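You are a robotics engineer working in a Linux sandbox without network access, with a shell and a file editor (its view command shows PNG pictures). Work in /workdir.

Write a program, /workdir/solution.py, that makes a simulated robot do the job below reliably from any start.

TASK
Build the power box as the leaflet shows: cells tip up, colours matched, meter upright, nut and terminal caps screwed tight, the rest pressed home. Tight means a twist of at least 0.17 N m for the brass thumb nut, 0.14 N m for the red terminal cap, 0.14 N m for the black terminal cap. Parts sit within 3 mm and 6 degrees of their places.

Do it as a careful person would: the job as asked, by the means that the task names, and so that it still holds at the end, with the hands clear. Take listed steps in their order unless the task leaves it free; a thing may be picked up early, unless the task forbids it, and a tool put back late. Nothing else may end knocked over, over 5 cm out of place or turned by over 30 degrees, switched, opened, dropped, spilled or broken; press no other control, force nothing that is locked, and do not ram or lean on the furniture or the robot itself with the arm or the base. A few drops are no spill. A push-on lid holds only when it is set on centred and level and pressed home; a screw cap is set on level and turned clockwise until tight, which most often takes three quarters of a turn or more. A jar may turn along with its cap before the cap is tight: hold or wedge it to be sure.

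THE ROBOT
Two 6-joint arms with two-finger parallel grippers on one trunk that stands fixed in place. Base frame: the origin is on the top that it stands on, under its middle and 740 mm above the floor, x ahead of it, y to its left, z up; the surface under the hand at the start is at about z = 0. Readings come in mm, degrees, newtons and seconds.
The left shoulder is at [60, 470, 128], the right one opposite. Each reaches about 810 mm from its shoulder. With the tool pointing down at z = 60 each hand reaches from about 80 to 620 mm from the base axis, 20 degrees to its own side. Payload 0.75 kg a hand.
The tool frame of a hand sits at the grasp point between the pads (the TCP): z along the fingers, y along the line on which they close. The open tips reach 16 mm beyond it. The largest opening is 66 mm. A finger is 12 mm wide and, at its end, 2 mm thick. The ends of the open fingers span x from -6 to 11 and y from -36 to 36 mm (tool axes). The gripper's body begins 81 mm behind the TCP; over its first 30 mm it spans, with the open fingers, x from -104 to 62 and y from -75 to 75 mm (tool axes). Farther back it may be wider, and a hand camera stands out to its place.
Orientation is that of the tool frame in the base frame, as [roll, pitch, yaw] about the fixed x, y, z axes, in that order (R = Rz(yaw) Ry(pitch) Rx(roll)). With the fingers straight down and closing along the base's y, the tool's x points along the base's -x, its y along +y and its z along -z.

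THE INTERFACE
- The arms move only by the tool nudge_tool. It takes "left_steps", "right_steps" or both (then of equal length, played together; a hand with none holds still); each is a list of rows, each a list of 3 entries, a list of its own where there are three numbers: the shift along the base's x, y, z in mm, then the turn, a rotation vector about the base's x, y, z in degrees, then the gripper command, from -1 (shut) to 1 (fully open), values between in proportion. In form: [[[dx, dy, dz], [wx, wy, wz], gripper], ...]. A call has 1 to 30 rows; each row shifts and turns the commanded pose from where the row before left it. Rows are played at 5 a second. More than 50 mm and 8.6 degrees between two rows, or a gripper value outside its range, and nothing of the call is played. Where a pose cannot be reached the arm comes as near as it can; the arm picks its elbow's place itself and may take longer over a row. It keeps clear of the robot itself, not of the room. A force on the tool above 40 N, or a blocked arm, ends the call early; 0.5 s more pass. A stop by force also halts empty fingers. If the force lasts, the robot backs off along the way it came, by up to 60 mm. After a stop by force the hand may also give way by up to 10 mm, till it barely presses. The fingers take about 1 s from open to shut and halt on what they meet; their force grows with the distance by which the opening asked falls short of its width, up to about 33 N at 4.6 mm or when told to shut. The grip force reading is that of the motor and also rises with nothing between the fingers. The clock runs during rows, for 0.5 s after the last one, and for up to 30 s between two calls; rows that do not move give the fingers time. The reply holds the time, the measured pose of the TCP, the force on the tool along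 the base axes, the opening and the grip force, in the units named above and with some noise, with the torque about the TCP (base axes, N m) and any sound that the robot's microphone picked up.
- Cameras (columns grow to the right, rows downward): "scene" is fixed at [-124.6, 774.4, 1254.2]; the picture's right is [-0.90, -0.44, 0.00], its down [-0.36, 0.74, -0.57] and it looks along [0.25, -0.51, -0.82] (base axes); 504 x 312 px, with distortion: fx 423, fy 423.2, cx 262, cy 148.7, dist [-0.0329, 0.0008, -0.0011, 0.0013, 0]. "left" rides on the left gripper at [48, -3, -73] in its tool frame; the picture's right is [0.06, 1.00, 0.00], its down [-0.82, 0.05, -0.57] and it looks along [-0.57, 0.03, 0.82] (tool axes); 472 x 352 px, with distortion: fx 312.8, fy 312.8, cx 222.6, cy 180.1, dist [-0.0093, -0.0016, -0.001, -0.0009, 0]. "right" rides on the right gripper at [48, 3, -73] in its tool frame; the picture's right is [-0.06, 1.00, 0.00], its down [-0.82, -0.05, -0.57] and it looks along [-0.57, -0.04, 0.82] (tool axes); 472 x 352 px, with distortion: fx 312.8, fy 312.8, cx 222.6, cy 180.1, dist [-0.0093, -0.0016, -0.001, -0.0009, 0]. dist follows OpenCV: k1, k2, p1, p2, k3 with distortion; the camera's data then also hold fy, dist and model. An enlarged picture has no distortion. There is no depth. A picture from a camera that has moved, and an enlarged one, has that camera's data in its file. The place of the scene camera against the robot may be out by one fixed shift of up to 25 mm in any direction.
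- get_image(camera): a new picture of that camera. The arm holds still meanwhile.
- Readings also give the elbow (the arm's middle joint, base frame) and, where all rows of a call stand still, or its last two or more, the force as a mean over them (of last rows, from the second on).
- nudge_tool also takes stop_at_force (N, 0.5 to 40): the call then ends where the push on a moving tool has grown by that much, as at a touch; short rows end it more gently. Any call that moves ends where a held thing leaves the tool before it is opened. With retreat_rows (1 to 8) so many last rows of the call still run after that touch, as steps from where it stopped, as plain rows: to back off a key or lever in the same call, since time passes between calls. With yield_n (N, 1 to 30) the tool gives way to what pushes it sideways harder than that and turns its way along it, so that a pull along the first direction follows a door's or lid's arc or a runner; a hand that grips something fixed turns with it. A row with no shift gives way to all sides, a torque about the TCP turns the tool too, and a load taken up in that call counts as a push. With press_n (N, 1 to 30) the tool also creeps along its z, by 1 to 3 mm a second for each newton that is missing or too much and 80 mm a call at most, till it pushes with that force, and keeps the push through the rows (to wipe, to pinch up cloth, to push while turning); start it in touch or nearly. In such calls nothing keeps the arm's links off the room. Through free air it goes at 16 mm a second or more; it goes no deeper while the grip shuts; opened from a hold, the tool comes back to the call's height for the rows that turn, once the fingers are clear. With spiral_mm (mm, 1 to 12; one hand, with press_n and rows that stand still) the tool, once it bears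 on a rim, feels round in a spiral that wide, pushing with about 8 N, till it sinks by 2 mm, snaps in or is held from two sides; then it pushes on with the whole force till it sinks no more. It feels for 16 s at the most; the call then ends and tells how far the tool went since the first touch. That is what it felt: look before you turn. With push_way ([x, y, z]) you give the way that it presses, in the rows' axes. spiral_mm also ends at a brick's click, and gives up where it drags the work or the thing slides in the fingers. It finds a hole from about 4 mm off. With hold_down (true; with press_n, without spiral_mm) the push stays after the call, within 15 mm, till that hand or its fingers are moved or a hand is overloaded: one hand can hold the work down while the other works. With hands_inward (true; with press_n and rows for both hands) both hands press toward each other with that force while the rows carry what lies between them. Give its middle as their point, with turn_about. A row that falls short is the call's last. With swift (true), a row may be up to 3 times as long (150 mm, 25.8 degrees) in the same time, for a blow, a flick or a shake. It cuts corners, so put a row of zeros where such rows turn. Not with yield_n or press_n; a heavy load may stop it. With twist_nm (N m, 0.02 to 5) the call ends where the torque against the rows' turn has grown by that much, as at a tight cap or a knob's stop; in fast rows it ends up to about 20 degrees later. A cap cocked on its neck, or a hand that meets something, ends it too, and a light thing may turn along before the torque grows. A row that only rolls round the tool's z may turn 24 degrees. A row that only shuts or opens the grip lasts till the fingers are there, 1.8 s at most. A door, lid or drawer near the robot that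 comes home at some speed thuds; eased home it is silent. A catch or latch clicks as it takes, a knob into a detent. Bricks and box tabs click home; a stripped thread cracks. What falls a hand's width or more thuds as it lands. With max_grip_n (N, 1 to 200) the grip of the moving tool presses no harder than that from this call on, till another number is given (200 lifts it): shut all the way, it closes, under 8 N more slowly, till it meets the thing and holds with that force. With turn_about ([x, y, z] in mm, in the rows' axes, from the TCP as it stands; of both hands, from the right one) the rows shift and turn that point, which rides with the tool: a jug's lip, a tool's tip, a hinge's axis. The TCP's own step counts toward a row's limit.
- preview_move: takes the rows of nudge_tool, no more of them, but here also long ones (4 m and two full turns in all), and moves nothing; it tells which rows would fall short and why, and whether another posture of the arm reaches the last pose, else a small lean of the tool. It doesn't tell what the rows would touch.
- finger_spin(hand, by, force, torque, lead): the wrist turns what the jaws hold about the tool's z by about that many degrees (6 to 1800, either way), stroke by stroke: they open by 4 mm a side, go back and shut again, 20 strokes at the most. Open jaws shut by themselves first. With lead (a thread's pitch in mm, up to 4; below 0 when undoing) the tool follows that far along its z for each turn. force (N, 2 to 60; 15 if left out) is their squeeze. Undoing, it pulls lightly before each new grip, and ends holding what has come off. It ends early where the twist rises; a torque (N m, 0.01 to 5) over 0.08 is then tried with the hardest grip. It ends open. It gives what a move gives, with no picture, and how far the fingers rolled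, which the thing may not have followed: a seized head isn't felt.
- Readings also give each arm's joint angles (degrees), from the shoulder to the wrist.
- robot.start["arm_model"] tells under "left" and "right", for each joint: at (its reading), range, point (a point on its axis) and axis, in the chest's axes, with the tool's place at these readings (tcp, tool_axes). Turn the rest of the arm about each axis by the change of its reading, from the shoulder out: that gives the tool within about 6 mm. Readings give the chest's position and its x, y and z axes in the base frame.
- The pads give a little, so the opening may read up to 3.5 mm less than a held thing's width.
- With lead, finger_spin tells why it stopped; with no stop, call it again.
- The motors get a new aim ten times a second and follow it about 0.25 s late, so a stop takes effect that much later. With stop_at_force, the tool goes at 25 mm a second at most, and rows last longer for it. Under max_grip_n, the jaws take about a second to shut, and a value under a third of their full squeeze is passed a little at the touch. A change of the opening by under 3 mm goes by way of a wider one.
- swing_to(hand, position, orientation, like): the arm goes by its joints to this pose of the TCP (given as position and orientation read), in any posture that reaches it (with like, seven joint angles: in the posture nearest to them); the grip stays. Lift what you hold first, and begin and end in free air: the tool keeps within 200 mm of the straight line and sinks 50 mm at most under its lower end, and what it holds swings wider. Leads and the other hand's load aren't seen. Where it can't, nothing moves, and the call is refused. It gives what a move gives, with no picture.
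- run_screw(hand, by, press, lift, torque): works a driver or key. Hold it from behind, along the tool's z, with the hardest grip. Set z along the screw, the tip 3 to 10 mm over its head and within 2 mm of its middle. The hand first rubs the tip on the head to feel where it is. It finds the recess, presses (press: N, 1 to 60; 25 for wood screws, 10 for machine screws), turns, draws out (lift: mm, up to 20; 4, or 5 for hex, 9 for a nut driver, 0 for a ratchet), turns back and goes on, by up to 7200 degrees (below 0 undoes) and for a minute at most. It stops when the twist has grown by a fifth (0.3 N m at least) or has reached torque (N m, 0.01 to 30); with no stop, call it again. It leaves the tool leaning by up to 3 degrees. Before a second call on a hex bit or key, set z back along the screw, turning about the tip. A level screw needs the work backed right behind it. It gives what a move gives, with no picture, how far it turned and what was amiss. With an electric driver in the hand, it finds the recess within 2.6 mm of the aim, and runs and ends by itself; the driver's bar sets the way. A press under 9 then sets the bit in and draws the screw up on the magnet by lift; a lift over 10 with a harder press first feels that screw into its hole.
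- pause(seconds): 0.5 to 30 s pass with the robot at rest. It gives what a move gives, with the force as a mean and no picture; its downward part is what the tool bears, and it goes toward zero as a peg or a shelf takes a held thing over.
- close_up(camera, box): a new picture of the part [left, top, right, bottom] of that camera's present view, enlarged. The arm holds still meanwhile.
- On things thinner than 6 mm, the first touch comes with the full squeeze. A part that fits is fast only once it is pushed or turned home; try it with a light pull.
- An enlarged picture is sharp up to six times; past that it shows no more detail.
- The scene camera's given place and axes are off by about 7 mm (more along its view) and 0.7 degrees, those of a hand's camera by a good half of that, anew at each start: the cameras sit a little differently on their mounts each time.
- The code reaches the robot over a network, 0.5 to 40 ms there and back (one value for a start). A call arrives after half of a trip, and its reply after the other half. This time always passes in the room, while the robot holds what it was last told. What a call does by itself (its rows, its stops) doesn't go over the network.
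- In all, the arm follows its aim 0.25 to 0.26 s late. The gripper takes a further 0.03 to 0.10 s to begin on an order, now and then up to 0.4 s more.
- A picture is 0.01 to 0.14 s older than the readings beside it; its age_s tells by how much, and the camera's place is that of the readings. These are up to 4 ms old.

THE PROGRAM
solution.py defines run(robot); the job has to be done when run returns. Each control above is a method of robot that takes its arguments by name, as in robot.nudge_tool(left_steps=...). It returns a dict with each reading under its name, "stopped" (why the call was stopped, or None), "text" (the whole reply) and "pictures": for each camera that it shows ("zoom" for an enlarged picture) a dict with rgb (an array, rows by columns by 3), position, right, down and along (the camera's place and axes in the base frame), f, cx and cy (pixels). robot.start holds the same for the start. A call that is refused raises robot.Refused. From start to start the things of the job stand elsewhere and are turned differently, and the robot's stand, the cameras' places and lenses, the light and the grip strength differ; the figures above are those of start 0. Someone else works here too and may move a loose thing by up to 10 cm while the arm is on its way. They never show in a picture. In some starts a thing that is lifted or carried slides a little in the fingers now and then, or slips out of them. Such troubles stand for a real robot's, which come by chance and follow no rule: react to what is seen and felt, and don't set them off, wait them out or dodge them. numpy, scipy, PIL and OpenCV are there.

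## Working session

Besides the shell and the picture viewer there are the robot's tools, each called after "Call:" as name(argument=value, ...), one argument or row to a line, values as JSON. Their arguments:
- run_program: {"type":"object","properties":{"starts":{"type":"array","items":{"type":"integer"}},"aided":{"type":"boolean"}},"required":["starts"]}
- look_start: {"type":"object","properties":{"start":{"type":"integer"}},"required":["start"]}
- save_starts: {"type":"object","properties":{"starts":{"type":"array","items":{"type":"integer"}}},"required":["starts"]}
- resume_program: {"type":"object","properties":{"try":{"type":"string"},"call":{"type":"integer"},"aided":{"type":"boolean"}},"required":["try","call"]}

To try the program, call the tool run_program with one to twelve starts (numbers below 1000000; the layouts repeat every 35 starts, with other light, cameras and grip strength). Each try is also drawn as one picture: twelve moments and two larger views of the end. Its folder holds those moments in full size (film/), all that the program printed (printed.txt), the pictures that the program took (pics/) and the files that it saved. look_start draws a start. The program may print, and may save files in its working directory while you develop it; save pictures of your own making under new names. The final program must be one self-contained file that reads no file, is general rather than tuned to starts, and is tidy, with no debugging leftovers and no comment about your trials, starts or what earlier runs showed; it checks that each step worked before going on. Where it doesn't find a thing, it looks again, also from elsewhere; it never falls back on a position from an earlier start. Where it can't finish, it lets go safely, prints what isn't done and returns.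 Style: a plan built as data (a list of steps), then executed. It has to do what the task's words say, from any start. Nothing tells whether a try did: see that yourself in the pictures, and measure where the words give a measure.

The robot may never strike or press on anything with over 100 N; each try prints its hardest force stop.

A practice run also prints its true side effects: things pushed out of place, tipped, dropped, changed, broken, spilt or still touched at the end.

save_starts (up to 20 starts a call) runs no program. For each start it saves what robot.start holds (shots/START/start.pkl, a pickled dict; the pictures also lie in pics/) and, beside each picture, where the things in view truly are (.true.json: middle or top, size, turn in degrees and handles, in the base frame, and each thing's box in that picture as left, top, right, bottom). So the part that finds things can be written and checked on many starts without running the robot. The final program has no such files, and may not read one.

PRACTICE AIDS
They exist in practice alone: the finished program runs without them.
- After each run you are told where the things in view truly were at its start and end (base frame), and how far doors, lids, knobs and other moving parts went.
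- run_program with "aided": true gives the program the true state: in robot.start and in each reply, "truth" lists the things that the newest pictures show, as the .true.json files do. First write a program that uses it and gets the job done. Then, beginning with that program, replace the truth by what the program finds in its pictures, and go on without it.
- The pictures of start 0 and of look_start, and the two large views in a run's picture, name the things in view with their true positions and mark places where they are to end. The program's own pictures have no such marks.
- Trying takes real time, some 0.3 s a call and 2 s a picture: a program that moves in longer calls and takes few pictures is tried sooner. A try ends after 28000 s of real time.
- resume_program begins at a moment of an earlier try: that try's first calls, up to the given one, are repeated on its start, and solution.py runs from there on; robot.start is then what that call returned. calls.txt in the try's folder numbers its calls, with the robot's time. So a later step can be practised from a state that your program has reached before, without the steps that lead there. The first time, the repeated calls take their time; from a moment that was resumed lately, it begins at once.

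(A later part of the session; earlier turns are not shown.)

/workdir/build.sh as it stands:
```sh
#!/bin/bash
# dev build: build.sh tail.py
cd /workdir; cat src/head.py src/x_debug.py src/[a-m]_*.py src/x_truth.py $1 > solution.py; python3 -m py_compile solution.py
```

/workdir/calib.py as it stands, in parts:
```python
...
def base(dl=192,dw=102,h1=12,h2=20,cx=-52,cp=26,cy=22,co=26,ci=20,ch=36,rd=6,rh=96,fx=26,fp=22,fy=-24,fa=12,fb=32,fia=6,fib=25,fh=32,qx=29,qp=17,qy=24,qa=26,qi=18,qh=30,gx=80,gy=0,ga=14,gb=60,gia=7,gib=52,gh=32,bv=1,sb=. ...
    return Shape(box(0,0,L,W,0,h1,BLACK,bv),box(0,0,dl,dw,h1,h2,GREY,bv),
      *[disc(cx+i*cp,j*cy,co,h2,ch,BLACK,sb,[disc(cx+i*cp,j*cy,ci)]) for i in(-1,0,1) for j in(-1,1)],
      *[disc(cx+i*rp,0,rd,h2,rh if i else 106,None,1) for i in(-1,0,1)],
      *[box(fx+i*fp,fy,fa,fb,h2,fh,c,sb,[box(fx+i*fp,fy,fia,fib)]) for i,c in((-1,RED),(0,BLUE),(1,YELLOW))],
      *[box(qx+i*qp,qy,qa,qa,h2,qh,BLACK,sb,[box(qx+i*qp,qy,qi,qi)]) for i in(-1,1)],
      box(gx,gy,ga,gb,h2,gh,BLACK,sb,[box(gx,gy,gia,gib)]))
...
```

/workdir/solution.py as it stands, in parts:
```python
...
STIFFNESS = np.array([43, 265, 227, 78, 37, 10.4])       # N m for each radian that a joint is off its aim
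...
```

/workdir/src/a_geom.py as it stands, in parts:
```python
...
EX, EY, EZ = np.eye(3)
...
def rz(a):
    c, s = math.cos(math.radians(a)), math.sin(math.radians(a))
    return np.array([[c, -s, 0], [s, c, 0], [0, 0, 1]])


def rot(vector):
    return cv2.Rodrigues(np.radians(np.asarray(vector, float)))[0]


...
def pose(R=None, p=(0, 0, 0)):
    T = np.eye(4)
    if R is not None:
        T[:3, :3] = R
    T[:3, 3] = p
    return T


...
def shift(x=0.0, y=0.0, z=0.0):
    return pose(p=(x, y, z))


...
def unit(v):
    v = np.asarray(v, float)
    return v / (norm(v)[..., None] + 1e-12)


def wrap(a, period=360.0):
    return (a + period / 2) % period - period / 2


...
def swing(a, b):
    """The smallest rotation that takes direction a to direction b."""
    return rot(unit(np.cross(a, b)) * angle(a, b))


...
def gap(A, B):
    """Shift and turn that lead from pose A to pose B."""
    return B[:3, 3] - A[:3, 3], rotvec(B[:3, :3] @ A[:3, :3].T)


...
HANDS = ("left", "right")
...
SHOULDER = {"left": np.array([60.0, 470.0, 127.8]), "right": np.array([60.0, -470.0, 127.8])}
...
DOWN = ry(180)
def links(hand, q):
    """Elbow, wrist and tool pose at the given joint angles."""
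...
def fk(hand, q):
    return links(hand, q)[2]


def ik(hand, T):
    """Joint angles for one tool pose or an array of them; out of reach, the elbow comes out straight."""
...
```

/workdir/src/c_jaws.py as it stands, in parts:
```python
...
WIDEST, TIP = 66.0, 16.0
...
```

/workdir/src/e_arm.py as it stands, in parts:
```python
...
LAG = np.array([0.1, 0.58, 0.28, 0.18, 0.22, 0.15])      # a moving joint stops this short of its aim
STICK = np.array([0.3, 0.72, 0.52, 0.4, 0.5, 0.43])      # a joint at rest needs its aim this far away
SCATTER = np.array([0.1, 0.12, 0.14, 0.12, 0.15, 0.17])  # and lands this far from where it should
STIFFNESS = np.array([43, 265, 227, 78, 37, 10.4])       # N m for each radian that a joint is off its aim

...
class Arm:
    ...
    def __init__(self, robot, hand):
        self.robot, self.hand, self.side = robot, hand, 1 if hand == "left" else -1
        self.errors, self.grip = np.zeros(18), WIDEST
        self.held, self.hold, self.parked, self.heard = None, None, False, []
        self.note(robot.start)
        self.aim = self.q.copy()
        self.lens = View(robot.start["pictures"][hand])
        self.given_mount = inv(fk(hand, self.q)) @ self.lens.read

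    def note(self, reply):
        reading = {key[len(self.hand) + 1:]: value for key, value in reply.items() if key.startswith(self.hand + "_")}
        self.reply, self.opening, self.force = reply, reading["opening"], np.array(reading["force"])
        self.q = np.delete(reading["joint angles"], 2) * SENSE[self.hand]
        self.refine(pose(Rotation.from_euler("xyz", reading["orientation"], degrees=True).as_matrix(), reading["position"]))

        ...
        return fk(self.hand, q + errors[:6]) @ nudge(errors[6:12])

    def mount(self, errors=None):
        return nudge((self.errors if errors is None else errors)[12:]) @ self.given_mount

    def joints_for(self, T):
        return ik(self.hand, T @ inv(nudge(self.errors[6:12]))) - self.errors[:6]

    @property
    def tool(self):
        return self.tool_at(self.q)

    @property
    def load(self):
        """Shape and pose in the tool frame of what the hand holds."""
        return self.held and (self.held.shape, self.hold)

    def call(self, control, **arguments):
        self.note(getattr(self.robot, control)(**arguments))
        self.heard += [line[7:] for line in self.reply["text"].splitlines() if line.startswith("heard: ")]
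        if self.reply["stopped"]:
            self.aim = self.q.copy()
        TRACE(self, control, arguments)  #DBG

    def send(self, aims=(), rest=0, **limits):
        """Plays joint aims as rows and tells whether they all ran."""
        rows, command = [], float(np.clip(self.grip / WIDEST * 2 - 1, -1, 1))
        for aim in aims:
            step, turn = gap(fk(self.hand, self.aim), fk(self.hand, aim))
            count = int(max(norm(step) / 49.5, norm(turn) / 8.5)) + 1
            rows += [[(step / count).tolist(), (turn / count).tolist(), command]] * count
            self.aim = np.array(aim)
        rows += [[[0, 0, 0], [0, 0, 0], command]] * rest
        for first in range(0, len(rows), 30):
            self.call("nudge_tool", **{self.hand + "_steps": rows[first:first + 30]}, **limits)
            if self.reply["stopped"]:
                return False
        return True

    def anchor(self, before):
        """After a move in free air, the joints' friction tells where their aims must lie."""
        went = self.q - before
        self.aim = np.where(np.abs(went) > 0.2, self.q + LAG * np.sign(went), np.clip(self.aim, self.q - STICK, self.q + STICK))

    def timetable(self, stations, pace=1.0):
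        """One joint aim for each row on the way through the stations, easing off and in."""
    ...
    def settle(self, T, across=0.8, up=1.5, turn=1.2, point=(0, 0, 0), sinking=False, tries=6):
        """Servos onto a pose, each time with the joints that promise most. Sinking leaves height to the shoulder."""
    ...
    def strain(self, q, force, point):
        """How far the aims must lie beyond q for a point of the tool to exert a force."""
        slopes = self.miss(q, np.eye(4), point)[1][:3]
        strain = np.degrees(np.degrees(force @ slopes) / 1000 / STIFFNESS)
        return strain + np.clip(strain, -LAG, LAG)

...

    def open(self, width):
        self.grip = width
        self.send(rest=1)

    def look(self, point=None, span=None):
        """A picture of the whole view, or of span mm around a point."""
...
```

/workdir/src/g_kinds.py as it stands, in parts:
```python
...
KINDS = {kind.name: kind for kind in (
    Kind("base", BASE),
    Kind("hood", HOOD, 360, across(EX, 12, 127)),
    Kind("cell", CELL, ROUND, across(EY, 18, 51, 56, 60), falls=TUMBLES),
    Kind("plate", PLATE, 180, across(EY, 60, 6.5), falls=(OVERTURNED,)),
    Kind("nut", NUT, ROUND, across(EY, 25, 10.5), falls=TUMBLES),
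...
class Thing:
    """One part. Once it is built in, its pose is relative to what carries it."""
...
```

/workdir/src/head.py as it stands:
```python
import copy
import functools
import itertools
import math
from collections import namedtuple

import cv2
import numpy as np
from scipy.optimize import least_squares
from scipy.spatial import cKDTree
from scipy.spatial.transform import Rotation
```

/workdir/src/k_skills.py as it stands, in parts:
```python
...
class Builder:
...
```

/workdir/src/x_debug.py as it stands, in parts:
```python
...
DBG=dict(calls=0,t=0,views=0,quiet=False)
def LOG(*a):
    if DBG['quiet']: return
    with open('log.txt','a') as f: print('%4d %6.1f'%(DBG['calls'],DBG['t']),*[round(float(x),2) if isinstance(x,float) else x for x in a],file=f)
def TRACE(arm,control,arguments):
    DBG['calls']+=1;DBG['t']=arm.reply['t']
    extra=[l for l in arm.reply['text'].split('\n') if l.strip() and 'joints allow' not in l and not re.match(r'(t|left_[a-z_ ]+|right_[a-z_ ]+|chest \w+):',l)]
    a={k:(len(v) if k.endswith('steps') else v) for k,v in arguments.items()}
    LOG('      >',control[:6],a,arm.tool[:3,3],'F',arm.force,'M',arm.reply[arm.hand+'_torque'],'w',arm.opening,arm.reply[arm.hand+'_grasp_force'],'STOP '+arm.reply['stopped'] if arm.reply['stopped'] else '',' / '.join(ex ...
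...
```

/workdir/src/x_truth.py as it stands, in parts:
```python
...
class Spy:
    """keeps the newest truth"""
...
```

View /tmp/a.png

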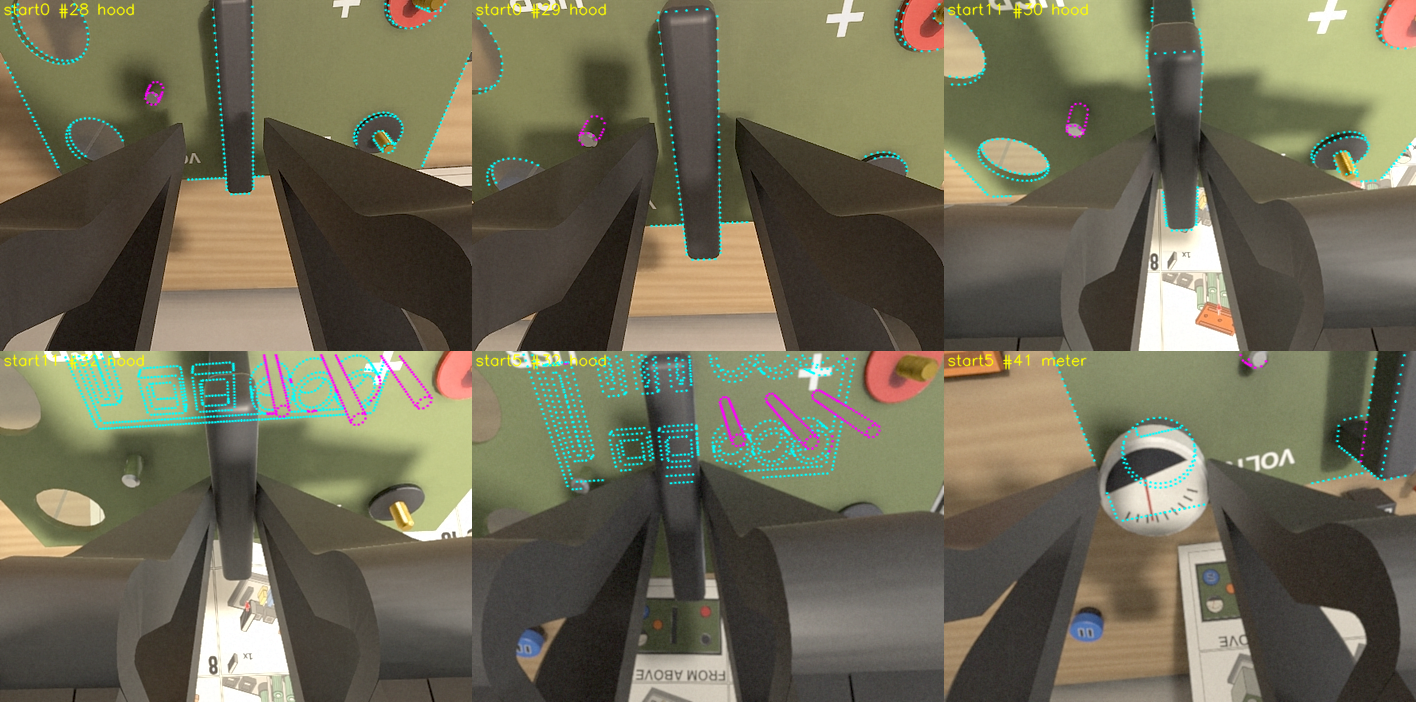

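```bash
cd /workdir && sed -n '213,217p' runs/014_start3/calls.txt | cut -c1-150; sed -n '82,85p' runs/014_start5/calls.txt | cut -c1-150; cat >> src/x_truth.py <<'E'
def CHECKPOINT(B):
    T=B.bench.things;ix=lambda t:None if t is None else T.index(t)
    d=dict(calls=DBG['calls'],things=[{**{k:v for k,v in vars(t).items() if k not in('shape',)},'kind':t.kind.name,'carrier':ix(t.carrier)} for t in T],
        arms=[{**{k:v for k,v in vars(a).items() if k not in('robot','lens','reply')},'held':ix(a.held)} for a in B.arms],bench={k:v for k,v in vars(B.bench).items() if isinstance(v,np.ndarray)})
    with open('states.pkl','ab') as f: pickle.dump(d,f)
def dev_resume(robot,run,call):
    robot=Spy(robot);st=dict(robot.start)
    if 'left_position' not in st: st=robot.pause(seconds=.5)
    st['pictures']={h:robot.get_image(camera=h)['pictures'][h] for h in HANDS};robot.start=st
    B=Builder(robot)
    def each(n):
        try:
            f=open(f'/workdir/runs/{run}/{n}','rb')
            while True: yield pickle.load(f)
        except (EOFError,FileNotFoundError): return
    S=[d for d in each('states.pkl') if d['calls']<=call]
    if S:
        d=S[-1];T=B.bench.things=[Thing(KINDS[t['kind']],t['own']) for t in d['things']];get=lambda i:None if i is None else T[i]
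        for t,s in zip(T,d['things']): vars(t).update(s,kind=t.kind,carrier=get(s['carrier']))
        for a,s in zip(B.arms,d['arms']): vars(a).update(s,held=get(s['held']));a.note(st)
        vars(B.bench).update(d['bench'])
    else:
        for v in each('views.pkl'):
            a=B.arms[HANDS.index(v['hand'])];a.errors=v['errors'];a.given_mount=v['given']
    return B
def TELL(arm,*names):
    arm.look();LOG('  TELL',[(t['name'][-6:],t['centre'],t['yaw'],t['tilt'],t['foot_top_z']) for t in DBG['truth'] if any(n in t['name'] for n in names)])
E
./py - <<'E'
s=open('src/e_arm.py').read()
s=s.replace('''    def open(self, width):''','''    def roll(self, degrees, pace=23.0, **limits):
        """Turns the last joint alone, clockwise as the hand looks, and tells whether it got all the way."""
        count, way = int(abs(degrees) / pace) + 1, fk(self.hand, self.aim)[:3, 2]
        self.aim = self.aim + np.eye(6)[5] * degrees
        row = [[0, 0, 0], (way * degrees / count).tolist(), self.command]
        self.call("nudge_tool", **{self.hand + "_steps": [row] * count}, **limits)
        return not self.reply["stopped"]

    def open(self, width):''')
s=s.replace('''    def call(self, control''','''    @property
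    def command(self):
        return float(np.clip(self.grip / WIDEST * 2 - 1, -1, 1))

    def call(self, control''').replace("rows, command = [], float(np.clip(self.grip / WIDEST * 2 - 1, -1, 1))","rows, command = [], self.command")
open('src/e_arm.py','w').write(s)
E
cat > /tmp/e.py <<'E'
def run(robot):
    B=dev_resume(robot,'014_start3',215);a=B.arms[1];a.grip=0
    a.aim=a.q+a.strain(a.q,-EZ*2,np.zeros(3));a.send([a.q])
    for i in range(9):
        a.open(31);a.roll(-165-a.q[5]);a.open(0);a.send([a.q+np.eye(6)[1]*.75])
        ok=a.roll(330,twist_nm=.12);LOG('q',a.q,a.aim-a.q);TELL(a,'nut','base')
        if not ok: break
        a.send([a.q])
    a.open(31);a.roll(-100-a.q[5]);a.open(0);a.send([a.q+np.eye(6)[1]*.75])
    for i in range(30):
        a.roll(3);LOG('q',a.q[5],a.aim[5]-a.q[5])
        if i%5==4: TELL(a,'nut','base')
E
./build.sh /tmp/e.py
```

```text
213 225.5 s close_up
214 226.4 s nudge_tool
215 227.3 s nudge_tool
216 255.1 s finger_spin
217 255.1 s close_up
82 95.8 s nudge_tool
83 95.8 s close_up
84 95.8 s close_up
85 97.2 s nudge_tool
```

Call:
resume_program(
  try="014_start3",
  call=215,
  aided=true,
)

```text
start 3: the program ran to its end; ended at 287 s after 63 calls; force stops 0; side effects: pb bus is still touched; pb nut is still touched; picture: runs/015_start3/film.png
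truly, at the start (base frame, mm): power box base middle [347.0, 4.0, 53.0], turned 87.0 degrees; battery cell middle [48.0, 105.0, 33.0], turned 110.0 degrees; battery cell middle [246.0, 30.0, 33.0], turned -178.0 degrees; battery cell middle [193.0, 133.0, 33.0], turned 162.0 degrees; battery cell middle [70.0, 173.0, 33.0], turned -2.0 degrees; contact plate middle [186.0, -151.0, 14.0], turned -104.0 degrees; brass thumb nut middle [189.0, -2.0, 8.0], turned 25.0 degrees; red fuse middle [290.0, 397.0, 17.0], turned -66.0 degrees; blue fuse middle [237.0, 95.0, 17.0], turned 77.0 degrees; yellow fuse middle [398.0, 238.0, 17.0], turned -6.0 degrees; relay middle [322.0, 232.0, 24.0], turned -33.0 degrees; relay middle [473.0, 346.0, 18.0], turned 62.0 degrees; finned charger middle [130.0, 91.0, 8.0], turned -3.0 degrees; power box hood middle [490.0, -238.0, 68.0], turned 173.0 degrees; volt meter middle [91.0, -210.0, 13.0], turned 160.0 degrees; charging outlet middle [242.0, -263.0, 13.0], turned -124.0 degrees
truly, at the end (base frame, mm): power box base middle [345.0, 0.0, 53.0], turned 86.0 degrees; battery cell middle [371.0, -28.0, 53.0], turned 142.0 degrees; battery cell middle [316.0, -23.0, 53.0], turned 62.0 degrees; battery cell middle [313.0, -75.0, 53.0], turned 128.0 degrees; battery cell middle [367.0, -79.0, 53.0], turned -107.0 degrees; battery cell middle [70.0, 173.0, 33.0], turned -2.0 degrees; contact plate middle [342.0, -52.0, 89.0], turned -94.0 degrees; brass thumb nut middle [341.0, -51.0, 104.0], turned -39.0 degrees; red fuse middle [290.0, 397.0, 17.0], turned -66.0 degrees; blue fuse middle [237.0, 95.0, 17.0], turned 77.0 degrees; relay middle [473.0, 346.0, 18.0], turned 62.0 degrees; finned charger middle [130.0, 91.0, 8.0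], turned -3.0 degrees; power box hood middle [490.0, -238.0, 68.0], turned 173.0 degrees; volt meter middle [91.0, -210.0, 13.0], turned 160.0 degrees; charging outlet middle [242.0, -263.0, 13.0], turned -124.0 degrees; switch knob middle [322.0, -267.0, 9.0], turned 77.0 degrees
```

```bash
cd /workdir; ls -d runs/015*; W=260 ./lg $(basename runs/015*) . | grep -v -E "r\{1\} .* w (3[01]|29)" | head -120
```

```text
runs/015_start3
   1  228.1       > r{1} [343.63 -43.16 118.59] F [ 6.5 11.5  5.5] M [-0.29, 0.18, 0.0] w 23.6 21.1  
   3  231.5       > r{8} [344.75 -45.27 120.45] F [ -8.6 -14.9  -3.8] M [0.34, -0.08, 0.03] w 31.5 0.1  
   4  232.4       > r{1} [342.15 -43.3  120.55] F [-2.5 -3.1  1.6] M [0.1, -0.01, -0.01] w 23.6 20.8  
   5  233.1       > r{1} [342.25 -43.16 120.5 ] F [ -6.8 -11.2   1.4] M [0.4, -0.08, 0.1] w 23.6 20.8  
   6  236.7       > r{15, 'twist_nm': 0.12} [342.96 -43.81 117.93] F [ -5.6 -11.7   0.6] M [0.29, -0.21, 0.07] w 23.6 21.1  
   6  236.7 q [ 58.31  36.57  57.07  -5.79  90.34 164.27] [-0.06 -1.27  2.94  0.47 -3.09  0.6 ]
   7  236.7   TELL [('x base', [346.0, 4.0, 53.0], 87.0, 0, [0.0, 106.0]), ('mb nut', [344.0, -47.0, 105.0], 25.0, 0, [98.0, 113.0])]
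   8  237.4       > r{1} [343.09 -43.63 118.  ] F [ -8.  -11.6  -0.9] M [0.41, -0.15, 0.03] w 23.6 20.7  
  10  241.9       > r{15} [343.53 -46.16 119.71] F [-10.1 -17.4  -3.7] M [0.33, -0.07, 0.02] w 31.5 0.1  
  11  242.8       > r{1} [340.82 -44.2  120.17] F [-6.5 -8.3  0.1] M [0.31, -0.02, -0.03] w 23.9 21.0  
  12  243.5       > r{1} [341.   -44.02 120.2 ] F [ -7.2 -12.8   0.3] M [0.43, -0.1, 0.01] w 23.9 21.1  
  13  248.2       > r{15, 'twist_nm': 0.12} [341.82 -45.94 114.93] F [-3.4 -5.2  0.9] M [0.25, -0.19, 0.08] w 23.6 21.0  
  13  248.2 q [ 58.46  40.33  51.31  -6.25  96.93 164.54] [-0.02 -1.71  3.14  0.59 -3.37  0.48]
  14  248.2   TELL [('x base', [346.0, 2.0, 53.0], 87.0, 0, [0.0, 106.0]), ('mb nut', [343.0, -49.0, 105.0], 115.0, 0, [97.0, 112.0])]
  15  249.0       > r{1} [341.92 -45.79 115.04] F [ -9.4 -13.9  -1.2] M [0.41, -0.11, 0.04] w 23.6 21.1  
  17  253.4       > r{15} [344.67 -46.82 117.35] F [2.  4.1 2.1] M [-0.18, 0.07, -0.08] w 31.9 0.3  
  18  254.3       > r{1} [341.89 -44.52 117.13] F [-11.5 -16.2   0.9] M [0.29, -0.24, 0.01] w 23.9 21.4  
  19  255.0       > r{1} [342.2  -44.31 116.89] F [ -7.6 -13.7  -0.7] M [0.34, -0.06, 0.02] w 23.9 21.0  
  20  260.1       > r{15, 'twist_nm': 0.12} [336.12 -43.44 111.73] F [3.2 5.9 2.6] M [0.37, -0.27, 0.04] w 23.6 21.0 STOP stopped in row 13 (right hand): the torque grew by the amount asked; the commanded pose is now the measured one stopped in row 13 (right h
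  20  260.1 q [ 59.22  43.76  46.13  -6.38 102.1   79.92] [0. 0. 0. 0. 0. 0.]
  21  260.1   TELL [('x base', [345.0, 0.0, 53.0], 86.0, 0, [0.0, 106.0]), ('mb nut', [341.0, -51.0, 104.0], 17.0, 0, [97.0, 112.0])]
  23  263.1       > r{8} [339.01 -45.08 114.6 ] F [ -9.6 -17.1  -3.3] M [0.27, -0.03, 0.08] w 31.5 0.0  
  24  264.0       > r{1} [339.62 -43.89 114.07] F [3.9 7.4 5. ] M [-0.11, 0.1, -0.04] w 25.1 21.3  
  25  264.9       > r{1} [339.94 -44.04 113.52] F [-13.2 -19.8  -0.6] M [0.44, -0.09, 0.01] w 25.1 20.9  
  26  265.6       > r{1} [340.21 -43.79 112.77] F [-12.9 -20.6   0.5] M [0.44, -0.1, 0.07] w 25.1 21.4  
  26  265.6 q -98.13 1.12
  27  266.4       > r{1} [340.1  -43.69 112.4 ] F [-1.3 -2.1  3.1] M [0.17, 0.02, 0.01] w 24.7 21.0  
  27  266.4 q -95.29 1.27
  28  267.1       > r{1} [339.87 -43.99 112.29] F [ 7.  10.4  8.1] M [-0.13, 0.08, 0.03] w 24.7 21.1  
  28  267.1 q -92.33 1.31
  29  267.8       > r{1} [339.9  -43.8  112.32] F [-4.1 -7.1  1.7] M [0.06, -0.09, 0.06] w 24.7 20.5  
  29  267.8 q -89.65 1.63
  30  268.5       > r{1} [339.9  -43.71 112.24] F [ 5.9 12.3  7.8] M [-0.1, 0.16, 0.04] w 24.3 20.9  
  30  268.5 q -86.65 1.64
  31  268.5   TELL [('x base', [345.0, 0.0, 53.0], 86.0, 0, [0.0, 106.0]), ('mb nut', [341.0, -51.0, 105.0], 34.0, 0, [97.0, 112.0])]
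  32  269.2       > r{1} [339.93 -43.32 111.98] F [ -7.6 -13.8   0.2] M [0.03, 0.17, 0.07] w 24.3 20.9  
  32  269.2 q -83.68 1.66
  33  269.9       > r{1} [339.92 -43.23 111.89] F [ 7.6 13.2  8.2] M [-0.1, 0.17, 0.03] w 24.3 20.9  
  33  269.9 q -80.69 1.67
  34  270.7       > r{1} [339.92 -43.12 111.76] F [10.8 18.2 10.2] M [-0.06, 0.23, 0.09] w 24.3 20.8  
  34  270.7 q -77.87 1.85
  35  271.4       > r{1} [340.01 -42.92 111.79] F [-10.4 -17.3   0. ] M [0.44, -0.17, 0.15] w 24.3 21.0  
  35  271.4 q -75.03 2.01
  36  272.2       > r{1} [340.1  -42.83 111.71] F [11.7 20.3 11.6] M [-0.05, 0.18, 0.12] w 24.3 21.0  
  36  272.2 q -72.11 2.09
  37  272.2   TELL [('x base', [345.0, 0.0, 53.0], 86.0, 0, [0.0, 106.0]), ('mb nut', [341.0, -51.0, 104.0], 21.0, 0, [97.0, 112.0])]
  38  272.9       > r{1} [340.41 -42.74 111.55] F [11.4 19.1 11.2] M [-0.04, 0.19, 0.14] w 24.3 21.4  
  38  272.9 q -69.03 2.01
  39  273.6       > r{1} [340.63 -42.56 111.68] F [ -7.9 -13.3  -0.4] M [0.23, 0.0, 0.18] w 24.3 21.2  
  39  273.6 q -66.05 2.04
  40  274.4       > r{1} [340.76 -42.49 111.6 ] F [3.7 5.7 6.2] M [-0.04, 0.29, 0.07] w 24.3 21.6  
  40  274.4 q -62.77 1.76
  41  275.1       > r{1} [340.83 -42.4  111.38] F [11.3 19.  10.5] M [-0.06, 0.17, 0.12] w 24.3 20.5  
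  41  275.1 q -59.87 1.86
  42  275.8       > r{1} [341.02 -42.1  111.4 ] F [4.9 8.  2.7] M [-0.11, 0.21, 0.14] w 23.9 20.9  
  42  275.8 q -56.93 1.91
  43  275.8   TELL [('x base', [345.0, 0.0, 53.0], 86.0, 0, [0.0, 106.0]), ('mb nut', [341.0, -51.0, 104.0], 7.0, 0, [97.0, 112.0])]
  44  276.6       > r{1} [341.23 -42.12 111.41] F [2.8 2.4 2.2] M [-0.14, 0.1, 0.06] w 23.9 20.7  
  44  276.6 q -54.09 2.07
  45  277.3       > r{1} [341.43 -42.03 111.37] F [-1.9 -3.6 -0.2] M [-0.12, 0.06, 0.12] w 23.9 21.1  
  45  277.3 q -51.08 2.07
  46  278.0       > r{1} [341.6  -42.33 111.06] F [ 7.6 10.7  4.7] M [-0.13, 0.29, 0.12] w 23.9 20.8  
  46  278.0 q -47.87 1.85
  47  278.7       > r{1} [341.75 -42.33 110.86] F [ 8.1 11.4  4.9] M [-0.18, 0.09, 0.07] w 23.9 20.7  
  47  278.7 q -44.67 1.65
  48  279.4       > r{1} [341.95 -42.34 110.69] F [12.5 19.   7.4] M [-0.15, 0.21, 0.09] w 23.9 21.3  
  48  279.4 q -41.49 1.47
  49  279.4   TELL [('x base', [345.0, 0.0, 53.0], 86.0, 0, [0.0, 106.0]), ('mb nut', [341.0, -51.0, 104.0], -9.0, 0, [97.0, 112.0])]
  50  280.1       > r{1} [342.03 -42.35 110.58] F [10.7 17.5  7.8] M [-0.15, 0.16, 0.07] w 23.9 21.1  
  50  280.1 q -38.59 1.57
  51  280.9       > r{1} [342.22 -42.17 110.48] F [11.5 17.9  7.5] M [-0.17, 0.09, 0.09] w 23.6 20.9  
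  51  280.9 q -35.7 1.69
  52  281.6       > r{1} [342.38 -42.16 110.4 ] F [ 6.7 10.9  3.8] M [-0.13, 0.18, 0.07] w 23.6 20.9  
  52  281.6 q -32.73 1.71
  53  282.3       > r{1} [342.58 -42.28 110.31] F [12.3 19.4  8.3] M [-0.1, 0.2, 0.15] w 23.6 21.0  
  53  282.3 q -29.58 1.56
  54  283.0       > r{1} [342.55 -42.58 110.33] F [ 8.4 12.7  4. ] M [-0.18, 0.18, 0.05] w 23.6 21.0  
  54  283.0 q -26.32 1.3
  55  283.0   TELL [('x base', [345.0, 0.0, 53.0], 86.0, 0, [0.0, 106.0]), ('mb nut', [341.0, -51.0, 104.0], -24.0, 0, [97.0, 112.0])]
  56  283.8       > r{1} [342.73 -42.69 110.11] F [ 8.2 13.1  4.6] M [-0.02, 0.15, 0.08] w 23.6 21.2  
  56  283.8 q -23.55 1.54
  57  284.5       > r{1} [342.91 -42.69 110.03] F [3.4 3.8 0.3] M [-0.09, 0.24, 0.06] w 23.6 21.3  
  57  284.5 q -20.4 1.38
  58  285.2       > r{1} [343.08 -42.7  109.83] F [11.  16.9  5.2] M [-0.12, 0.27, 0.04] w 23.6 20.9  
  58  285.2 q -17.52 1.51
  59  286.1       > r{1} [343.13 -42.89 109.65] F [11.7 18.7  4.1] M [-0.06, 0.21, 0.08] w 23.6 21.0  
  59  286.1 q -14.35 1.33
  60  286.8       > r{1} [343.3  -42.99 109.55] F [15.6 24.3  8.5] M [-0.15, 0.37, 0.02] w 23.6 20.9  
  60  286.8 q -11.28 1.26
  61  286.8   TELL [('x base', [345.0, 0.0, 53.0], 86.0, 0, [0.0, 106.0]), ('mb nut', [341.0, -51.0, 104.0], -39.0, 0, [97.0, 112.0])]
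```

```bash
cd /workdir && cat > /tmp/e.py <<'E'
def run(robot):
    B=dev_resume(robot,'014_start3',215);a=B.arms[1];a.grip=0
    T0=a.tool;T0=pose(swing(T0[:3,2],-EZ)@T0[:3,:3],T0[:3,3])
    a.open(32);a.aim=a.q.copy();a.send([a.q-np.eye(6)[1]*1],stop_at_force=.5)
    a.settle(T0,.6,1,.5)
    q0=a.q.copy()
    for i in range(10):
        a.grip=31;a.roll(-165-a.q[5]) if i==0 else (a.open(31),a.roll(-165-a.q[5]));a.open(0)
        q=a.joints_for(shift(z=-.9*i)@T0);q[5]=a.aim[5];a.send([q])
        ok=a.roll(330,twist_nm=.12);LOG('q',a.q,a.aim-a.q);TELL(a,'nut','base')
        if not ok: break
    a.open(31);a.roll(-100-a.q[5]);a.open(0)
    for i in range(24):
        a.roll(2);LOG('q',a.q[5],a.aim[5]-a.q[5])
        if i%4==3: TELL(a,'nut','base')
E
./build.sh /tmp/e.py
```

```text
(no output)
```

Call:
resume_program(
  try="014_start3",
  call=215,
  aided=true,
)

```text
start 3: the program ran to its end; ended at 324 s after 79 calls; force stops 0; side effects: none; picture: runs/016_start3/film.png
truly, at the start (base frame, mm): power box base middle [347.0, 4.0, 53.0], turned 87.0 degrees; battery cell middle [48.0, 105.0, 33.0], turned 110.0 degrees; battery cell middle [246.0, 30.0, 33.0], turned -178.0 degrees; battery cell middle [193.0, 133.0, 33.0], turned 162.0 degrees; battery cell middle [70.0, 173.0, 33.0], turned -2.0 degrees; contact plate middle [186.0, -151.0, 14.0], turned -104.0 degrees; brass thumb nut middle [189.0, -2.0, 8.0], turned 25.0 degrees; red fuse middle [290.0, 397.0, 17.0], turned -66.0 degrees; blue fuse middle [237.0, 95.0, 17.0], turned 77.0 degrees; yellow fuse middle [398.0, 238.0, 17.0], turned -6.0 degrees; relay middle [322.0, 232.0, 24.0], turned -33.0 degrees; relay middle [473.0, 346.0, 18.0], turned 62.0 degrees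; finned charger middle [130.0, 91.0, 8.0], turned -3.0 degrees; power box hood middle [490.0, -238.0, 68.0], turned 173.0 degrees; volt meter middle [91.0, -210.0, 13.0], turned 160.0 degrees; charging outlet middle [242.0, -263.0, 13.0], turned -124.0 degrees
truly, at the end (base frame, mm): power box base middle [359.0, 13.0, 53.0], turned 90.0 degrees; battery cell middle [386.0, -12.0, 52.0], turned 146.0 degrees; battery cell middle [332.0, -12.0, 52.0], turned 65.0 degrees; battery cell middle [331.0, -64.0, 52.0], turned 132.0 degrees; battery cell middle [386.0, -64.0, 52.0], turned -104.0 degrees; battery cell middle [70.0, 173.0, 33.0], turned -2.0 degrees; contact plate middle [358.0, -37.0, 89.0], turned -90.0 degrees; brass thumb nut middle [358.0, -38.0, 100.0], turned -42.0 degrees; red fuse middle [290.0, 397.0, 17.0], turned -66.0 degrees; blue fuse middle [237.0, 95.0, 17.0], turned 77.0 degrees; relay middle [473.0, 346.0, 18.0], turned 62.0 degrees; finned charger middle [130.0, 91.0, 8.0], turned -3.0 degrees; power box hood middle [490.0, -238.0, 68.0], turned 173.0 degrees; volt meter middle [91.0, -210.0, 13.0], turned 160.0 degrees; charging outlet middle [242.0, -263.0, 13.0], turned -124.0 degrees; switch knob middle [322.0, -267.0, 9.0], turned 77.0 degrees
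```

```bash
cd /workdir; W=170 ./lg $(basename runs/016*) . | grep -v -E "r\{1\} .* w (3[01]|29)" | sed -E 's/F \[[^]]*\] M \[[^,]*,[^,]*,/Mz/' | head -120
```

```text
   1  228.7       > r{1} [342.79 -44.33 116.99] Mz 0.05] w 32.3 0.0  
   2  229.6       > r{1, 'stop_at_force': 0.5} [342.48 -45.11 115.29] Mz -0.03] w 32.3 0.1 STOP stopped in row 1 (right hand): the force on t
   5  233.3       > r{1} [343.27 -42.31 124.86] Mz 0.06] w 23.9 20.6  
   6  234.0       > r{1} [343.27 -42.31 124.77] Mz 0.02] w 23.6 21.6  
   7  238.4       > r{15, 'twist_nm': 0.12} [343.38 -42.46 123.59] Mz 0.07] w 23.6 20.7  
   7  238.4 q [ 58.39  35.55  57.73  -5.87  89.27 164.82] [-0.27 -2.1   4.55  0.7  -4.94  0.27]
   8  238.4   TELL [('x base', [346.0, 4.0, 53.0], 87.0, 0, [0.0, 106.0]), ('mb nut', [344.0, -47.0, 105.0], 27.0, 0, [98.0, 113.0])]
  10  243.1       > r{15} [344.68 -44.04 123.68] Mz -0.03] w 30.4 0.0  
  11  244.0       > r{1} [343.28 -42.65 123.78] Mz -0.01] w 23.6 20.8  
  12  244.7       > r{1} [343.28 -42.66 123.77] Mz -0.03] w 23.6 21.0  
  13  249.0       > r{15, 'twist_nm': 0.12} [343.28 -42.85 122.41] Mz 0.06] w 23.6 20.8  
  13  249.0 q [ 58.35  35.55  57.96  -5.82  89.14 164.5 ] [-0.23 -2.08  4.46  0.65 -4.95  0.37]
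  14  249.0   TELL [('x base', [346.0, 4.0, 53.0], 87.0, 0, [0.0, 106.0]), ('mb nut', [344.0, -47.0, 105.0], 56.0, 0, [97.0, 112.0])]
  16  253.4       > r{15} [344.56 -44.45 123.73] Mz -0.02] w 31.5 0.1  
  17  254.4       > r{1} [342.66 -42.97 123.43] Mz -0.02] w 23.6 20.8  
  18  255.1       > r{1} [342.66 -42.87 123.43] Mz -0.02] w 23.6 20.7  
  19  259.4       > r{15, 'twist_nm': 0.12} [343.15 -43.37 122.14] Mz 0.08] w 23.6 21.3  
  19  259.4 q [ 58.42  35.47  58.15  -6.04  89.07 164.57] [-0.3  -1.98  4.4   0.86 -5.05  0.52]
  20  259.4   TELL [('x base', [346.0, 4.0, 53.0], 87.0, 0, [0.0, 106.0]), ('mb nut', [344.0, -47.0, 104.0], 86.0, 0, [96.0, 111.0])]
  22  264.1       > r{15} [345.32 -43.61 122.65] Mz -0.04] w 31.5 0.0  
  23  265.0       > r{1} [343.5  -42.36 122.57] Mz 0.01] w 23.6 21.0  
  24  265.8       > r{1} [343.5  -42.36 122.57] Mz 0.01] w 23.6 21.5  
  25  270.1       > r{15, 'twist_nm': 0.12} [343.19 -42.37 120.78] Mz 0.03] w 23.6 21.2  
  25  270.1 q [ 58.42  35.3   58.69  -5.9   88.24 164.85] [-0.3  -1.79  3.99  0.72 -4.38  0.37]
  26  270.1   TELL [('x base', [346.0, 4.0, 53.0], 87.0, 0, [0.0, 106.0]), ('mb nut', [344.0, -47.0, 103.0], 115.0, 0, [95.0, 110.0])]
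  28  274.5       > r{15} [345.41 -43.55 121.57] Mz 0.0] w 31.5 0.0  
  29  275.4       > r{1} [343.61 -42.25 120.89] Mz 0.01] w 23.6 21.6  
  30  276.1       > r{1} [343.61 -42.25 120.79] Mz -0.01] w 23.6 21.3  
  31  280.4       > r{15, 'twist_nm': 0.12} [343.4  -42.16 119.3 ] Mz 0.03] w 23.6 20.4  
  31  280.4 q [ 58.4   35.58  58.49  -5.86  88.37 164.72] [-0.28 -2.04  4.33  0.68 -4.66  0.29]
  32  280.4   TELL [('x base', [346.0, 4.0, 53.0], 87.0, 0, [0.0, 106.0]), ('mb nut', [344.0, -47.0, 102.0], 145.0, 0, [94.0, 109.0])]
  34  284.9       > r{15} [344.6  -43.62 120.01] Mz 0.03] w 31.5 0.1  
  35  285.8       > r{1} [343.2  -42.63 120.01] Mz -0.02] w 23.6 20.5  
  36  286.5       > r{1} [343.2  -42.63 120.01] Mz 0.02] w 23.6 21.0  
  37  290.8       > r{15, 'twist_nm': 0.12} [343.18 -43.04 118.61] Mz 0.04] w 23.6 21.5  
  37  290.8 q [ 58.35  35.55  58.68  -5.83  88.4  164.47] [-0.23 -1.99  4.27  0.65 -4.85  0.62]
  38  290.8   TELL [('x base', [347.0, 4.0, 53.0], 87.0, 0, [0.0, 106.0]), ('mb nut', [344.0, -47.0, 101.0], 176.0, 0, [93.0, 108.0])]
  40  295.2       > r{15} [344.31 -43.23 120.11] Mz 0.06] w 31.5 0.1  
  41  296.4       > r{1} [343.41 -42.24 120.41] Mz 0.05] w 23.6 20.9  
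  42  297.1       > r{1} [343.51 -42.25 120.38] Mz 0.02] w 23.6 20.9  
  43  301.6       > r{15, 'twist_nm': 0.12} [332.72 -33.7  119.52] Mz 0.0] w 0.0 16.3 STOP stopped in row 14 (right hand): the held thing lef
  43  301.6 q [ 60.01  34.7   59.95  -6.11  86.33 116.26] [0. 0. 0. 0. 0. 0.]
  44  301.6   TELL [('x base', [346.0, 1.0, 53.0], 87.0, 0, [0.0, 106.0]), ('mb nut', [344.0, -50.0, 100.0], -44.0, 0, [93.0, 108.0])]
  46  305.4       > r{10} [330.83 -34.01 122.48] Mz -0.02] w 31.2 0.0  
  47  306.5       > r{1} [330.93 -34.01 122.38] Mz -0.02] w 0.0 16.8  
  48  307.2       > r{1} [331.36 -33.34 122.28] Mz -0.01] w 0.0 16.2  
  48  307.2 q -98.07 0.13
  49  307.9       > r{1} [331.87 -33.54 122.19] Mz 0.01] w 0.0 16.8  
  49  307.9 q -96.15 0.21
  50  308.6       > r{1} [331.88 -33.55 122.19] Mz 0.04] w 0.0 16.4  
  50  308.6 q -94.37 0.42
  51  309.3       > r{1} [331.89 -33.55 122.1 ] Mz 0.04] w 0.0 16.5  
  51  309.3 q -92.48 0.53
  52  309.3   TELL [('x base', [359.0, 13.0, 53.0], 90.0, 0, [0.0, 106.0]), ('mb nut', [358.0, -38.0, 100.0], -42.0, 0, [93.0, 108.0])]
  53  310.1       > r{1} [331.58 -34.05 122.1 ] Mz 0.07] w 0.0 16.3  
  53  310.1 q -90.3 0.35
  54  310.8       > r{1} [331.58 -34.26 122.11] Mz 0.09] w 0.0 16.4  
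  54  310.8 q -88.23 0.28
  55  311.5       > r{1} [331.9  -33.88 123.21] Mz 0.05] w 0.0 16.2  
  55  311.5 q -86.38 0.44
  56  312.2       > r{1} [331.91 -33.89 123.21] Mz 0.04] w 0.0 16.4  
  56  312.2 q -84.49 0.55
  57  312.2   TELL [('x base', [359.0, 13.0, 53.0], 90.0, 0, [0.0, 106.0]), ('mb nut', [358.0, -38.0, 100.0], -42.0, 0, [93.0, 108.0])]
  58  312.9       > r{1} [331.81 -33.9  123.11] Mz 0.05] w 0.0 16.5  
  58  312.9 q -82.1 0.15
  59  313.6       > r{1} [331.63 -33.85 123.05] Mz -0.01] w 0.0 16.4  
  59  313.6 q -80.58 0.64
  60  314.4       > r{1} [331.64 -33.77 122.94] Mz 0.08] w 0.0 16.1  
  60  314.4 q -78.38 0.43
  61  315.1       > r{1} [331.55 -33.67 122.97] Mz 0.04] w 0.0 16.6  
  61  315.1 q -76.41 0.46
  62  315.1   TELL [('x base', [359.0, 13.0, 53.0], 90.0, 0, [0.0, 106.0]), ('mb nut', [358.0, -38.0, 100.0], -42.0, 0, [93.0, 108.0])]
  63  315.8       > r{1} [331.45 -33.67 122.89] Mz 0.02] w 0.0 16.3  
  63  315.8 q -74.53 0.59
  64  316.5       > r{1} [331.75 -33.98 122.9 ] Mz 0.05] w 0.0 16.6  
  64  316.5 q -72.31 0.36
  65  317.2       > r{1} [331.66 -33.89 122.91] Mz 0.03] w 0.0 16.4  
  65  317.2 q -70.52 0.57
  66  317.9       > r{1} [331.56 -33.79 122.83] Mz 0.06] w 0.0 16.4  
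  66  317.9 q -68.54 0.59
  67  317.9   TELL [('x base', [359.0, 13.0, 53.0], 90.0, 0, [0.0, 106.0]), ('mb nut', [358.0, -38.0, 100.0], -42.0, 0, [93.0, 108.0])]
  68  318.7       > r{1} [331.36 -33.9  122.84] Mz 0.05] w 0.0 16.8  
  68  318.7 q -66.36 0.41
  69  319.4       > r{1} [331.37 -33.7  122.47] Mz 0.03] w 0.0 16.7  
  69  319.4 q -64.39 0.45
  70  320.1       > r{1} [331.38 -33.51 123.08] Mz 0.06] w 0.0 15.9  
  70  320.1 q -62.52 0.58
  71  320.8       > r{1} [331.29 -33.42 123.1 ] Mz 0.07] w 0.0 16.4  
  71  320.8 q -60.56 0.61
  72  320.8   TELL [('x base', [359.0, 13.0, 53.0], 90.0, 0, [0.0, 106.0]), ('mb nut', [358.0, -38.0, 100.0], -42.0, 0, [93.0, 108.0])]
  73  321.5       > r{1} [331.39 -33.23 120.89] Mz 0.0] w 0.0 16.2  
  73  321.5 q -58.62 0.67
  74  322.3       > r{1} [331.69 -33.35 120.88] Mz 0.05] w 0.0 16.4  
  74  322.3 q -56.55 0.6
  75  323.1       > r{1} [331.9  -33.26 120.5 ] Mz -0.03] w 0.0 16.3  
  75  323.1 q -54.39 0.44
  76  323.8       > r{1} [331.58 -33.66 120.51] Mz 0.07] w 0.0 16.2  
  76  323.8 q -52.71 0.76
  77  323.8   TELL [('x base', [359.0, 13.0, 53.0], 90.0, 0, [0.0, 106.0]), ('mb nut', [358.0, -38.0, 100.0], -42.0, 0, [93.0, 108.0])]
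```

```bash
cd /workdir
sed -n '/^def run/,$p' runs/009_start0/solution.py
```

```text
def run(robot):
    L,R=SArm(robot,'left'),SArm(robot,'right')
    base=[t for t in robot.start['truth'] if t['name']=='power box base'][0]
    c=np.array(base['centre']);c[2]=20
    rng=np.random.default_rng(int(c[0]*7+c[1]+500))
    log=[]
    def rec(name,a,ps): log.append((name,a.hand,{k:v for k,v in a.r.items() if k not in('pictures','truth','text')},ps,a.cmd))
    full=lambda a:robot.close_up(camera=a.hand,box=[0,0,472,352])['pictures']['zoom']
    R.jgo(pose(DOWN,[300,-400,300]))
    for a,s in ((L,1),(R,-1)):
        a.jgo(pose(rz(-s*30)@ry(25)@DOWN,[280,s*250,250]))
        for g in (1,0,-1,1):
            a.path([],g=g,hold=6)
            try: rec('finger',a,[full(a),a.pic(1.6,(222,150))])
            except robot.Refused as e: LOG(e); rec('finger',a,[a.pic(1.05),a.pic(1.6,(222,150))])
        n=0
        while n<30:
            d=rng.uniform(270,480)
            T=a.lookat(c,d,heading(c-SHOULDER[a.hand])+rng.uniform(-70,70),rng.uniform(15,55),rng.uniform(-150,150)*rng.choice([.3,1]))
            q=a.near(T,np.array([0,0,90,0,90,0]),8)
            if q is None or q[1]<-12 or q[4]<25 or T[2,2]>-.55: continue
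            P=apply(T,[[0,0,16]]+[[x,y,-81] for x in(-110,65) for y in(-75,75)])
            if P[:,2].min()<(165 if s<0 else 135) or P[:,0].max()>500 or np.hypot(P[:,0],P[:,1]).min()<130: continue
            a.jgo(T,hold=4);n+=1
            rec('base',a,[a.pic(d/190)])
            if n%10==0:
                for v in ([4,0,0],[-4,0,0],[0,4,0],[0,-4,0],[0,0,6],[0,0,-6]):
                    a.by(np.array(v)*2,hold=2);rec('step',a,[a.pic(d/190)])
                for w in (8,-8):
                    a.go(a.cmd@pose(rz(w)),hold=2);rec('step',a,[a.pic(d/190)])
        a.jgo(pose(DOWN,[300,400*s,300]))
    if abs(c[0]-348)<.5:
        L.jgo(L.lookat([330,-200,340],520,-80,88))
        for yaw,g in ((10,1),(100,1),(100,-1),(55,1)):
            R.jgo(pose(rz(yaw)@DOWN,[330,-200,250]),g=g,hold=6)
            rec('hand',R,[L.pic(1.5),L.pic(3.5,(222,150))])
    pickle.dump((base,log),open('log.pkl','wb'))
```

```bash
cd /workdir && cat > /tmp/t.py <<'E'
from dev import *
rd=lambda r,h:pose(Rotation.from_euler('xyz',r[h+'_orientation'],degrees=True).as_matrix(),r[h+'_position'])
print('start orientations');
for h in HANDS:
    O=np.array([pickle.load(open(f'shots/{n}/start.pkl','rb'))[h+'_orientation'] for n in range(0,35)]);O=wrap(O-[180,0,180]);print(O.mean(0),O.std(0))
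ps=[]
for n in (0,8,10,15,29):
    base,log=pickle.load(open(f'runs/009_start{n}/log.pkl','rb'));st=pickle.load(open(f'shots/{n}/start.pkl','rb'))
    for h in HANDS:
        L=[(ik(h,rd(l[2],h)),l[4]) for l in log if l[1]==h and l[0] in('base','step')]
        S=rd(st,h);off=S[:3,:3].T@DOWN
        Q=np.array([l[0] for l in L]);sg=np.sign(np.diff(Q,axis=0,prepend=Q[:1]));big=np.abs(np.diff(Q,axis=0,prepend=Q[:1])).min(1)>1.
        def res(x,raw=False):
            A=np.array([ik(h,pose(l[1][:3,:3]@off@rot(x[3:6]),l[1][:3,3]+x[:3])) for l in L]);E=Q-A+LAG*sg
            for i,q in enumerate(Q):
                e,w,T=links(h,q);r=lambda p:(p-SHOULDER[h])@rz(q[0])[:,0];g=w+T[:3,2]*80
                E[i,1]-=x[6]*(r(g)+.5*r(e)+.5*(r(e)+r(w))/2)/700;E[i,2]-=x[7]*(r(g)-r(e))/300;E[i,4]-=x[8]*(r(g)-r(w))/80
            return E[big] if raw else E[big].ravel()
        x=least_squares(res,np.zeros(9),loss='soft_l1',f_scale=.2).x
        print(n,h,big.sum(),x,res(x,True).std(0))
E
./py /tmp/t.py
```

```text
start orientations
[-0.63 -0.54 -0.21] [0.26 0.16 0.1 ]
[ 0.49 -0.57  0.17] [0.24 0.14 0.09]
0 left 26 [-0.04  0.87  7.2   0.35 -0.14  0.23  1.25  0.19  0.38] [0.18 0.19 0.27 0.2  0.26 0.24]
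0 right 24 [-0.51 -0.35  7.62 -0.29 -0.22 -0.18  0.96  0.63  0.09] [0.22 0.28 0.32 0.17 0.25 0.29]
8 left 24 [-0.23  1.81  6.86  0.05 -0.2   0.22  1.36  0.22 -0.24] [0.19 0.2  0.21 0.2  0.19 0.24]
8 right 24 [ 0.59  0.67  3.61  0.01 -0.05  0.04  0.85  0.59 -0.  ] [0.1  0.29 0.49 0.21 0.29 0.24]
10 left 22 [ 0.06  0.09  4.37  0.07 -0.04  0.02  0.98  0.47  0.1 ] [0.12 0.16 0.25 0.17 0.24 0.19]
10 right 22 [-0.59 -0.45  4.36 -0.11 -0.01 -0.01  1.21  0.36  0.33] [0.14 0.15 0.16 0.17 0.18 0.12]
15 left 23 [ 0.31  0.47  9.06  0.04 -0.17  0.42  1.22  0.3   0.04] [0.15 0.2  0.25 0.2  0.25 0.23]
15 right 21 [-0.21  0.18  6.85 -0.07 -0.16 -0.31  0.96  0.56  0.04] [0.1  0.2  0.33 0.18 0.25 0.19]
29 left 24 [ 0.15  1.24  5.52 -0.11 -0.02 -0.03  1.31  0.02  0.18] [0.15 0.28 0.41 0.15 0.26 0.21]
29 right 19 [ 0.98  0.31  3.67  0.18 -0.14 -0.1   1.08  0.37 -0.16] [0.15 0.19 0.28 0.16 0.24 0.18]
```

```bash
cd /workdir && ./py - <<'E'
s=open('src/e_arm.py').read()
s=s.replace("78, 37, 10.4])       #","78, 37, 3.7])        #")
s=s.replace("""        self.aim = self.q.copy()
        self.lens""","""        self.aim, self.axis = self.q.copy(), self.order(self.q)[:3, 2]
        self.lens""")
s=s.replace('''        if self.reply["stopped"]:
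            self.aim = self.q.copy()
        TRACE''','''        if self.reply["stopped"]:
            self.aim, self.axis = self.q + self.sag(self.q), fk(self.hand, self.q)[:3, 2]
        TRACE''')
s=s.replace('''    def call(self, control''','''    def sag(self, q):
        """How far the arm's weight turns each joint from what it is told."""
        elbow, wrist, tool = links(self.hand, q)
        elbow, wrist, hand = (np.array([elbow, wrist, wrist + 80 * tool[:3, 2]]) - SHOULDER[self.hand]) @ rz(q[0])[:, 0]
        return np.array([0, (4 * hand + 3 * elbow + wrist) / 2550, (hand - elbow) / 800, 0, (hand - wrist) / 800, 0])

    def order(self, aim):
        """The pose to ask for so that the joints aim at these angles."""
        return fk(self.hand, aim - self.sag(aim))

    def call(self, control''')
s=s.replace("gap(fk(self.hand, self.aim), fk(self.hand, aim))","gap(self.order(self.aim), self.order(aim))")
s=s.replace("            self.aim = np.array(aim)\n","            self.aim, self.axis = np.array(aim), rot(turn) @ self.axis\n")
s=s.replace("np.clip(self.aim, self.q - STICK, self.q + STICK))\n","np.clip(self.aim, self.q - STICK, self.q + STICK))\n        self.axis = unit(6 * self.axis + self.order(self.aim)[:3, 2])\n")
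s=s.replace("count, way = int(abs(degrees) / pace) + 1, fk(self.hand, self.aim)[:3, 2]","count = int(abs(degrees) / pace) + 1").replace("(way * degrees / count)","(self.axis * degrees / count)")
open('src/e_arm.py','w').write(s)
E
cat > /tmp/e.py <<'E'
def run(robot):
    B=dev_resume(robot,'014_start3',215);a=B.arms[1];a.grip=0
    T0=a.tool;T0=pose(swing(T0[:3,2],-EZ)@T0[:3,:3],T0[:3,3])
    a.open(32);a.aim=a.q.copy();a.send([a.q-np.eye(6)[1]*1],stop_at_force=.5)
    a.settle(T0,.6,1,.5)
    q0=a.q.copy()
    for i in range(7):
        a.grip=31;a.roll(-165-a.q[5]) if i==0 else (a.open(31),a.roll(-165-a.q[5]))
        q=a.joints_for(shift(z=-.9*i-2)@T0);q[5]=a.aim[5];a.send([q+LAG*[0,1,0,0,0,0]]);a.open(0)
        a.roll(330 if i<6 else 150);LOG('q',a.q,a.aim-a.q)
    TELL(a,'nut','base')
    for i in range(36):
        a.roll(3);LOG('q',a.q[5],a.aim[5]-a.q[5])
        if i%3==2: TELL(a,'nut','base')
        if a.opening<10: break
E
./build.sh /tmp/e.py
```

```text
(no output)
```

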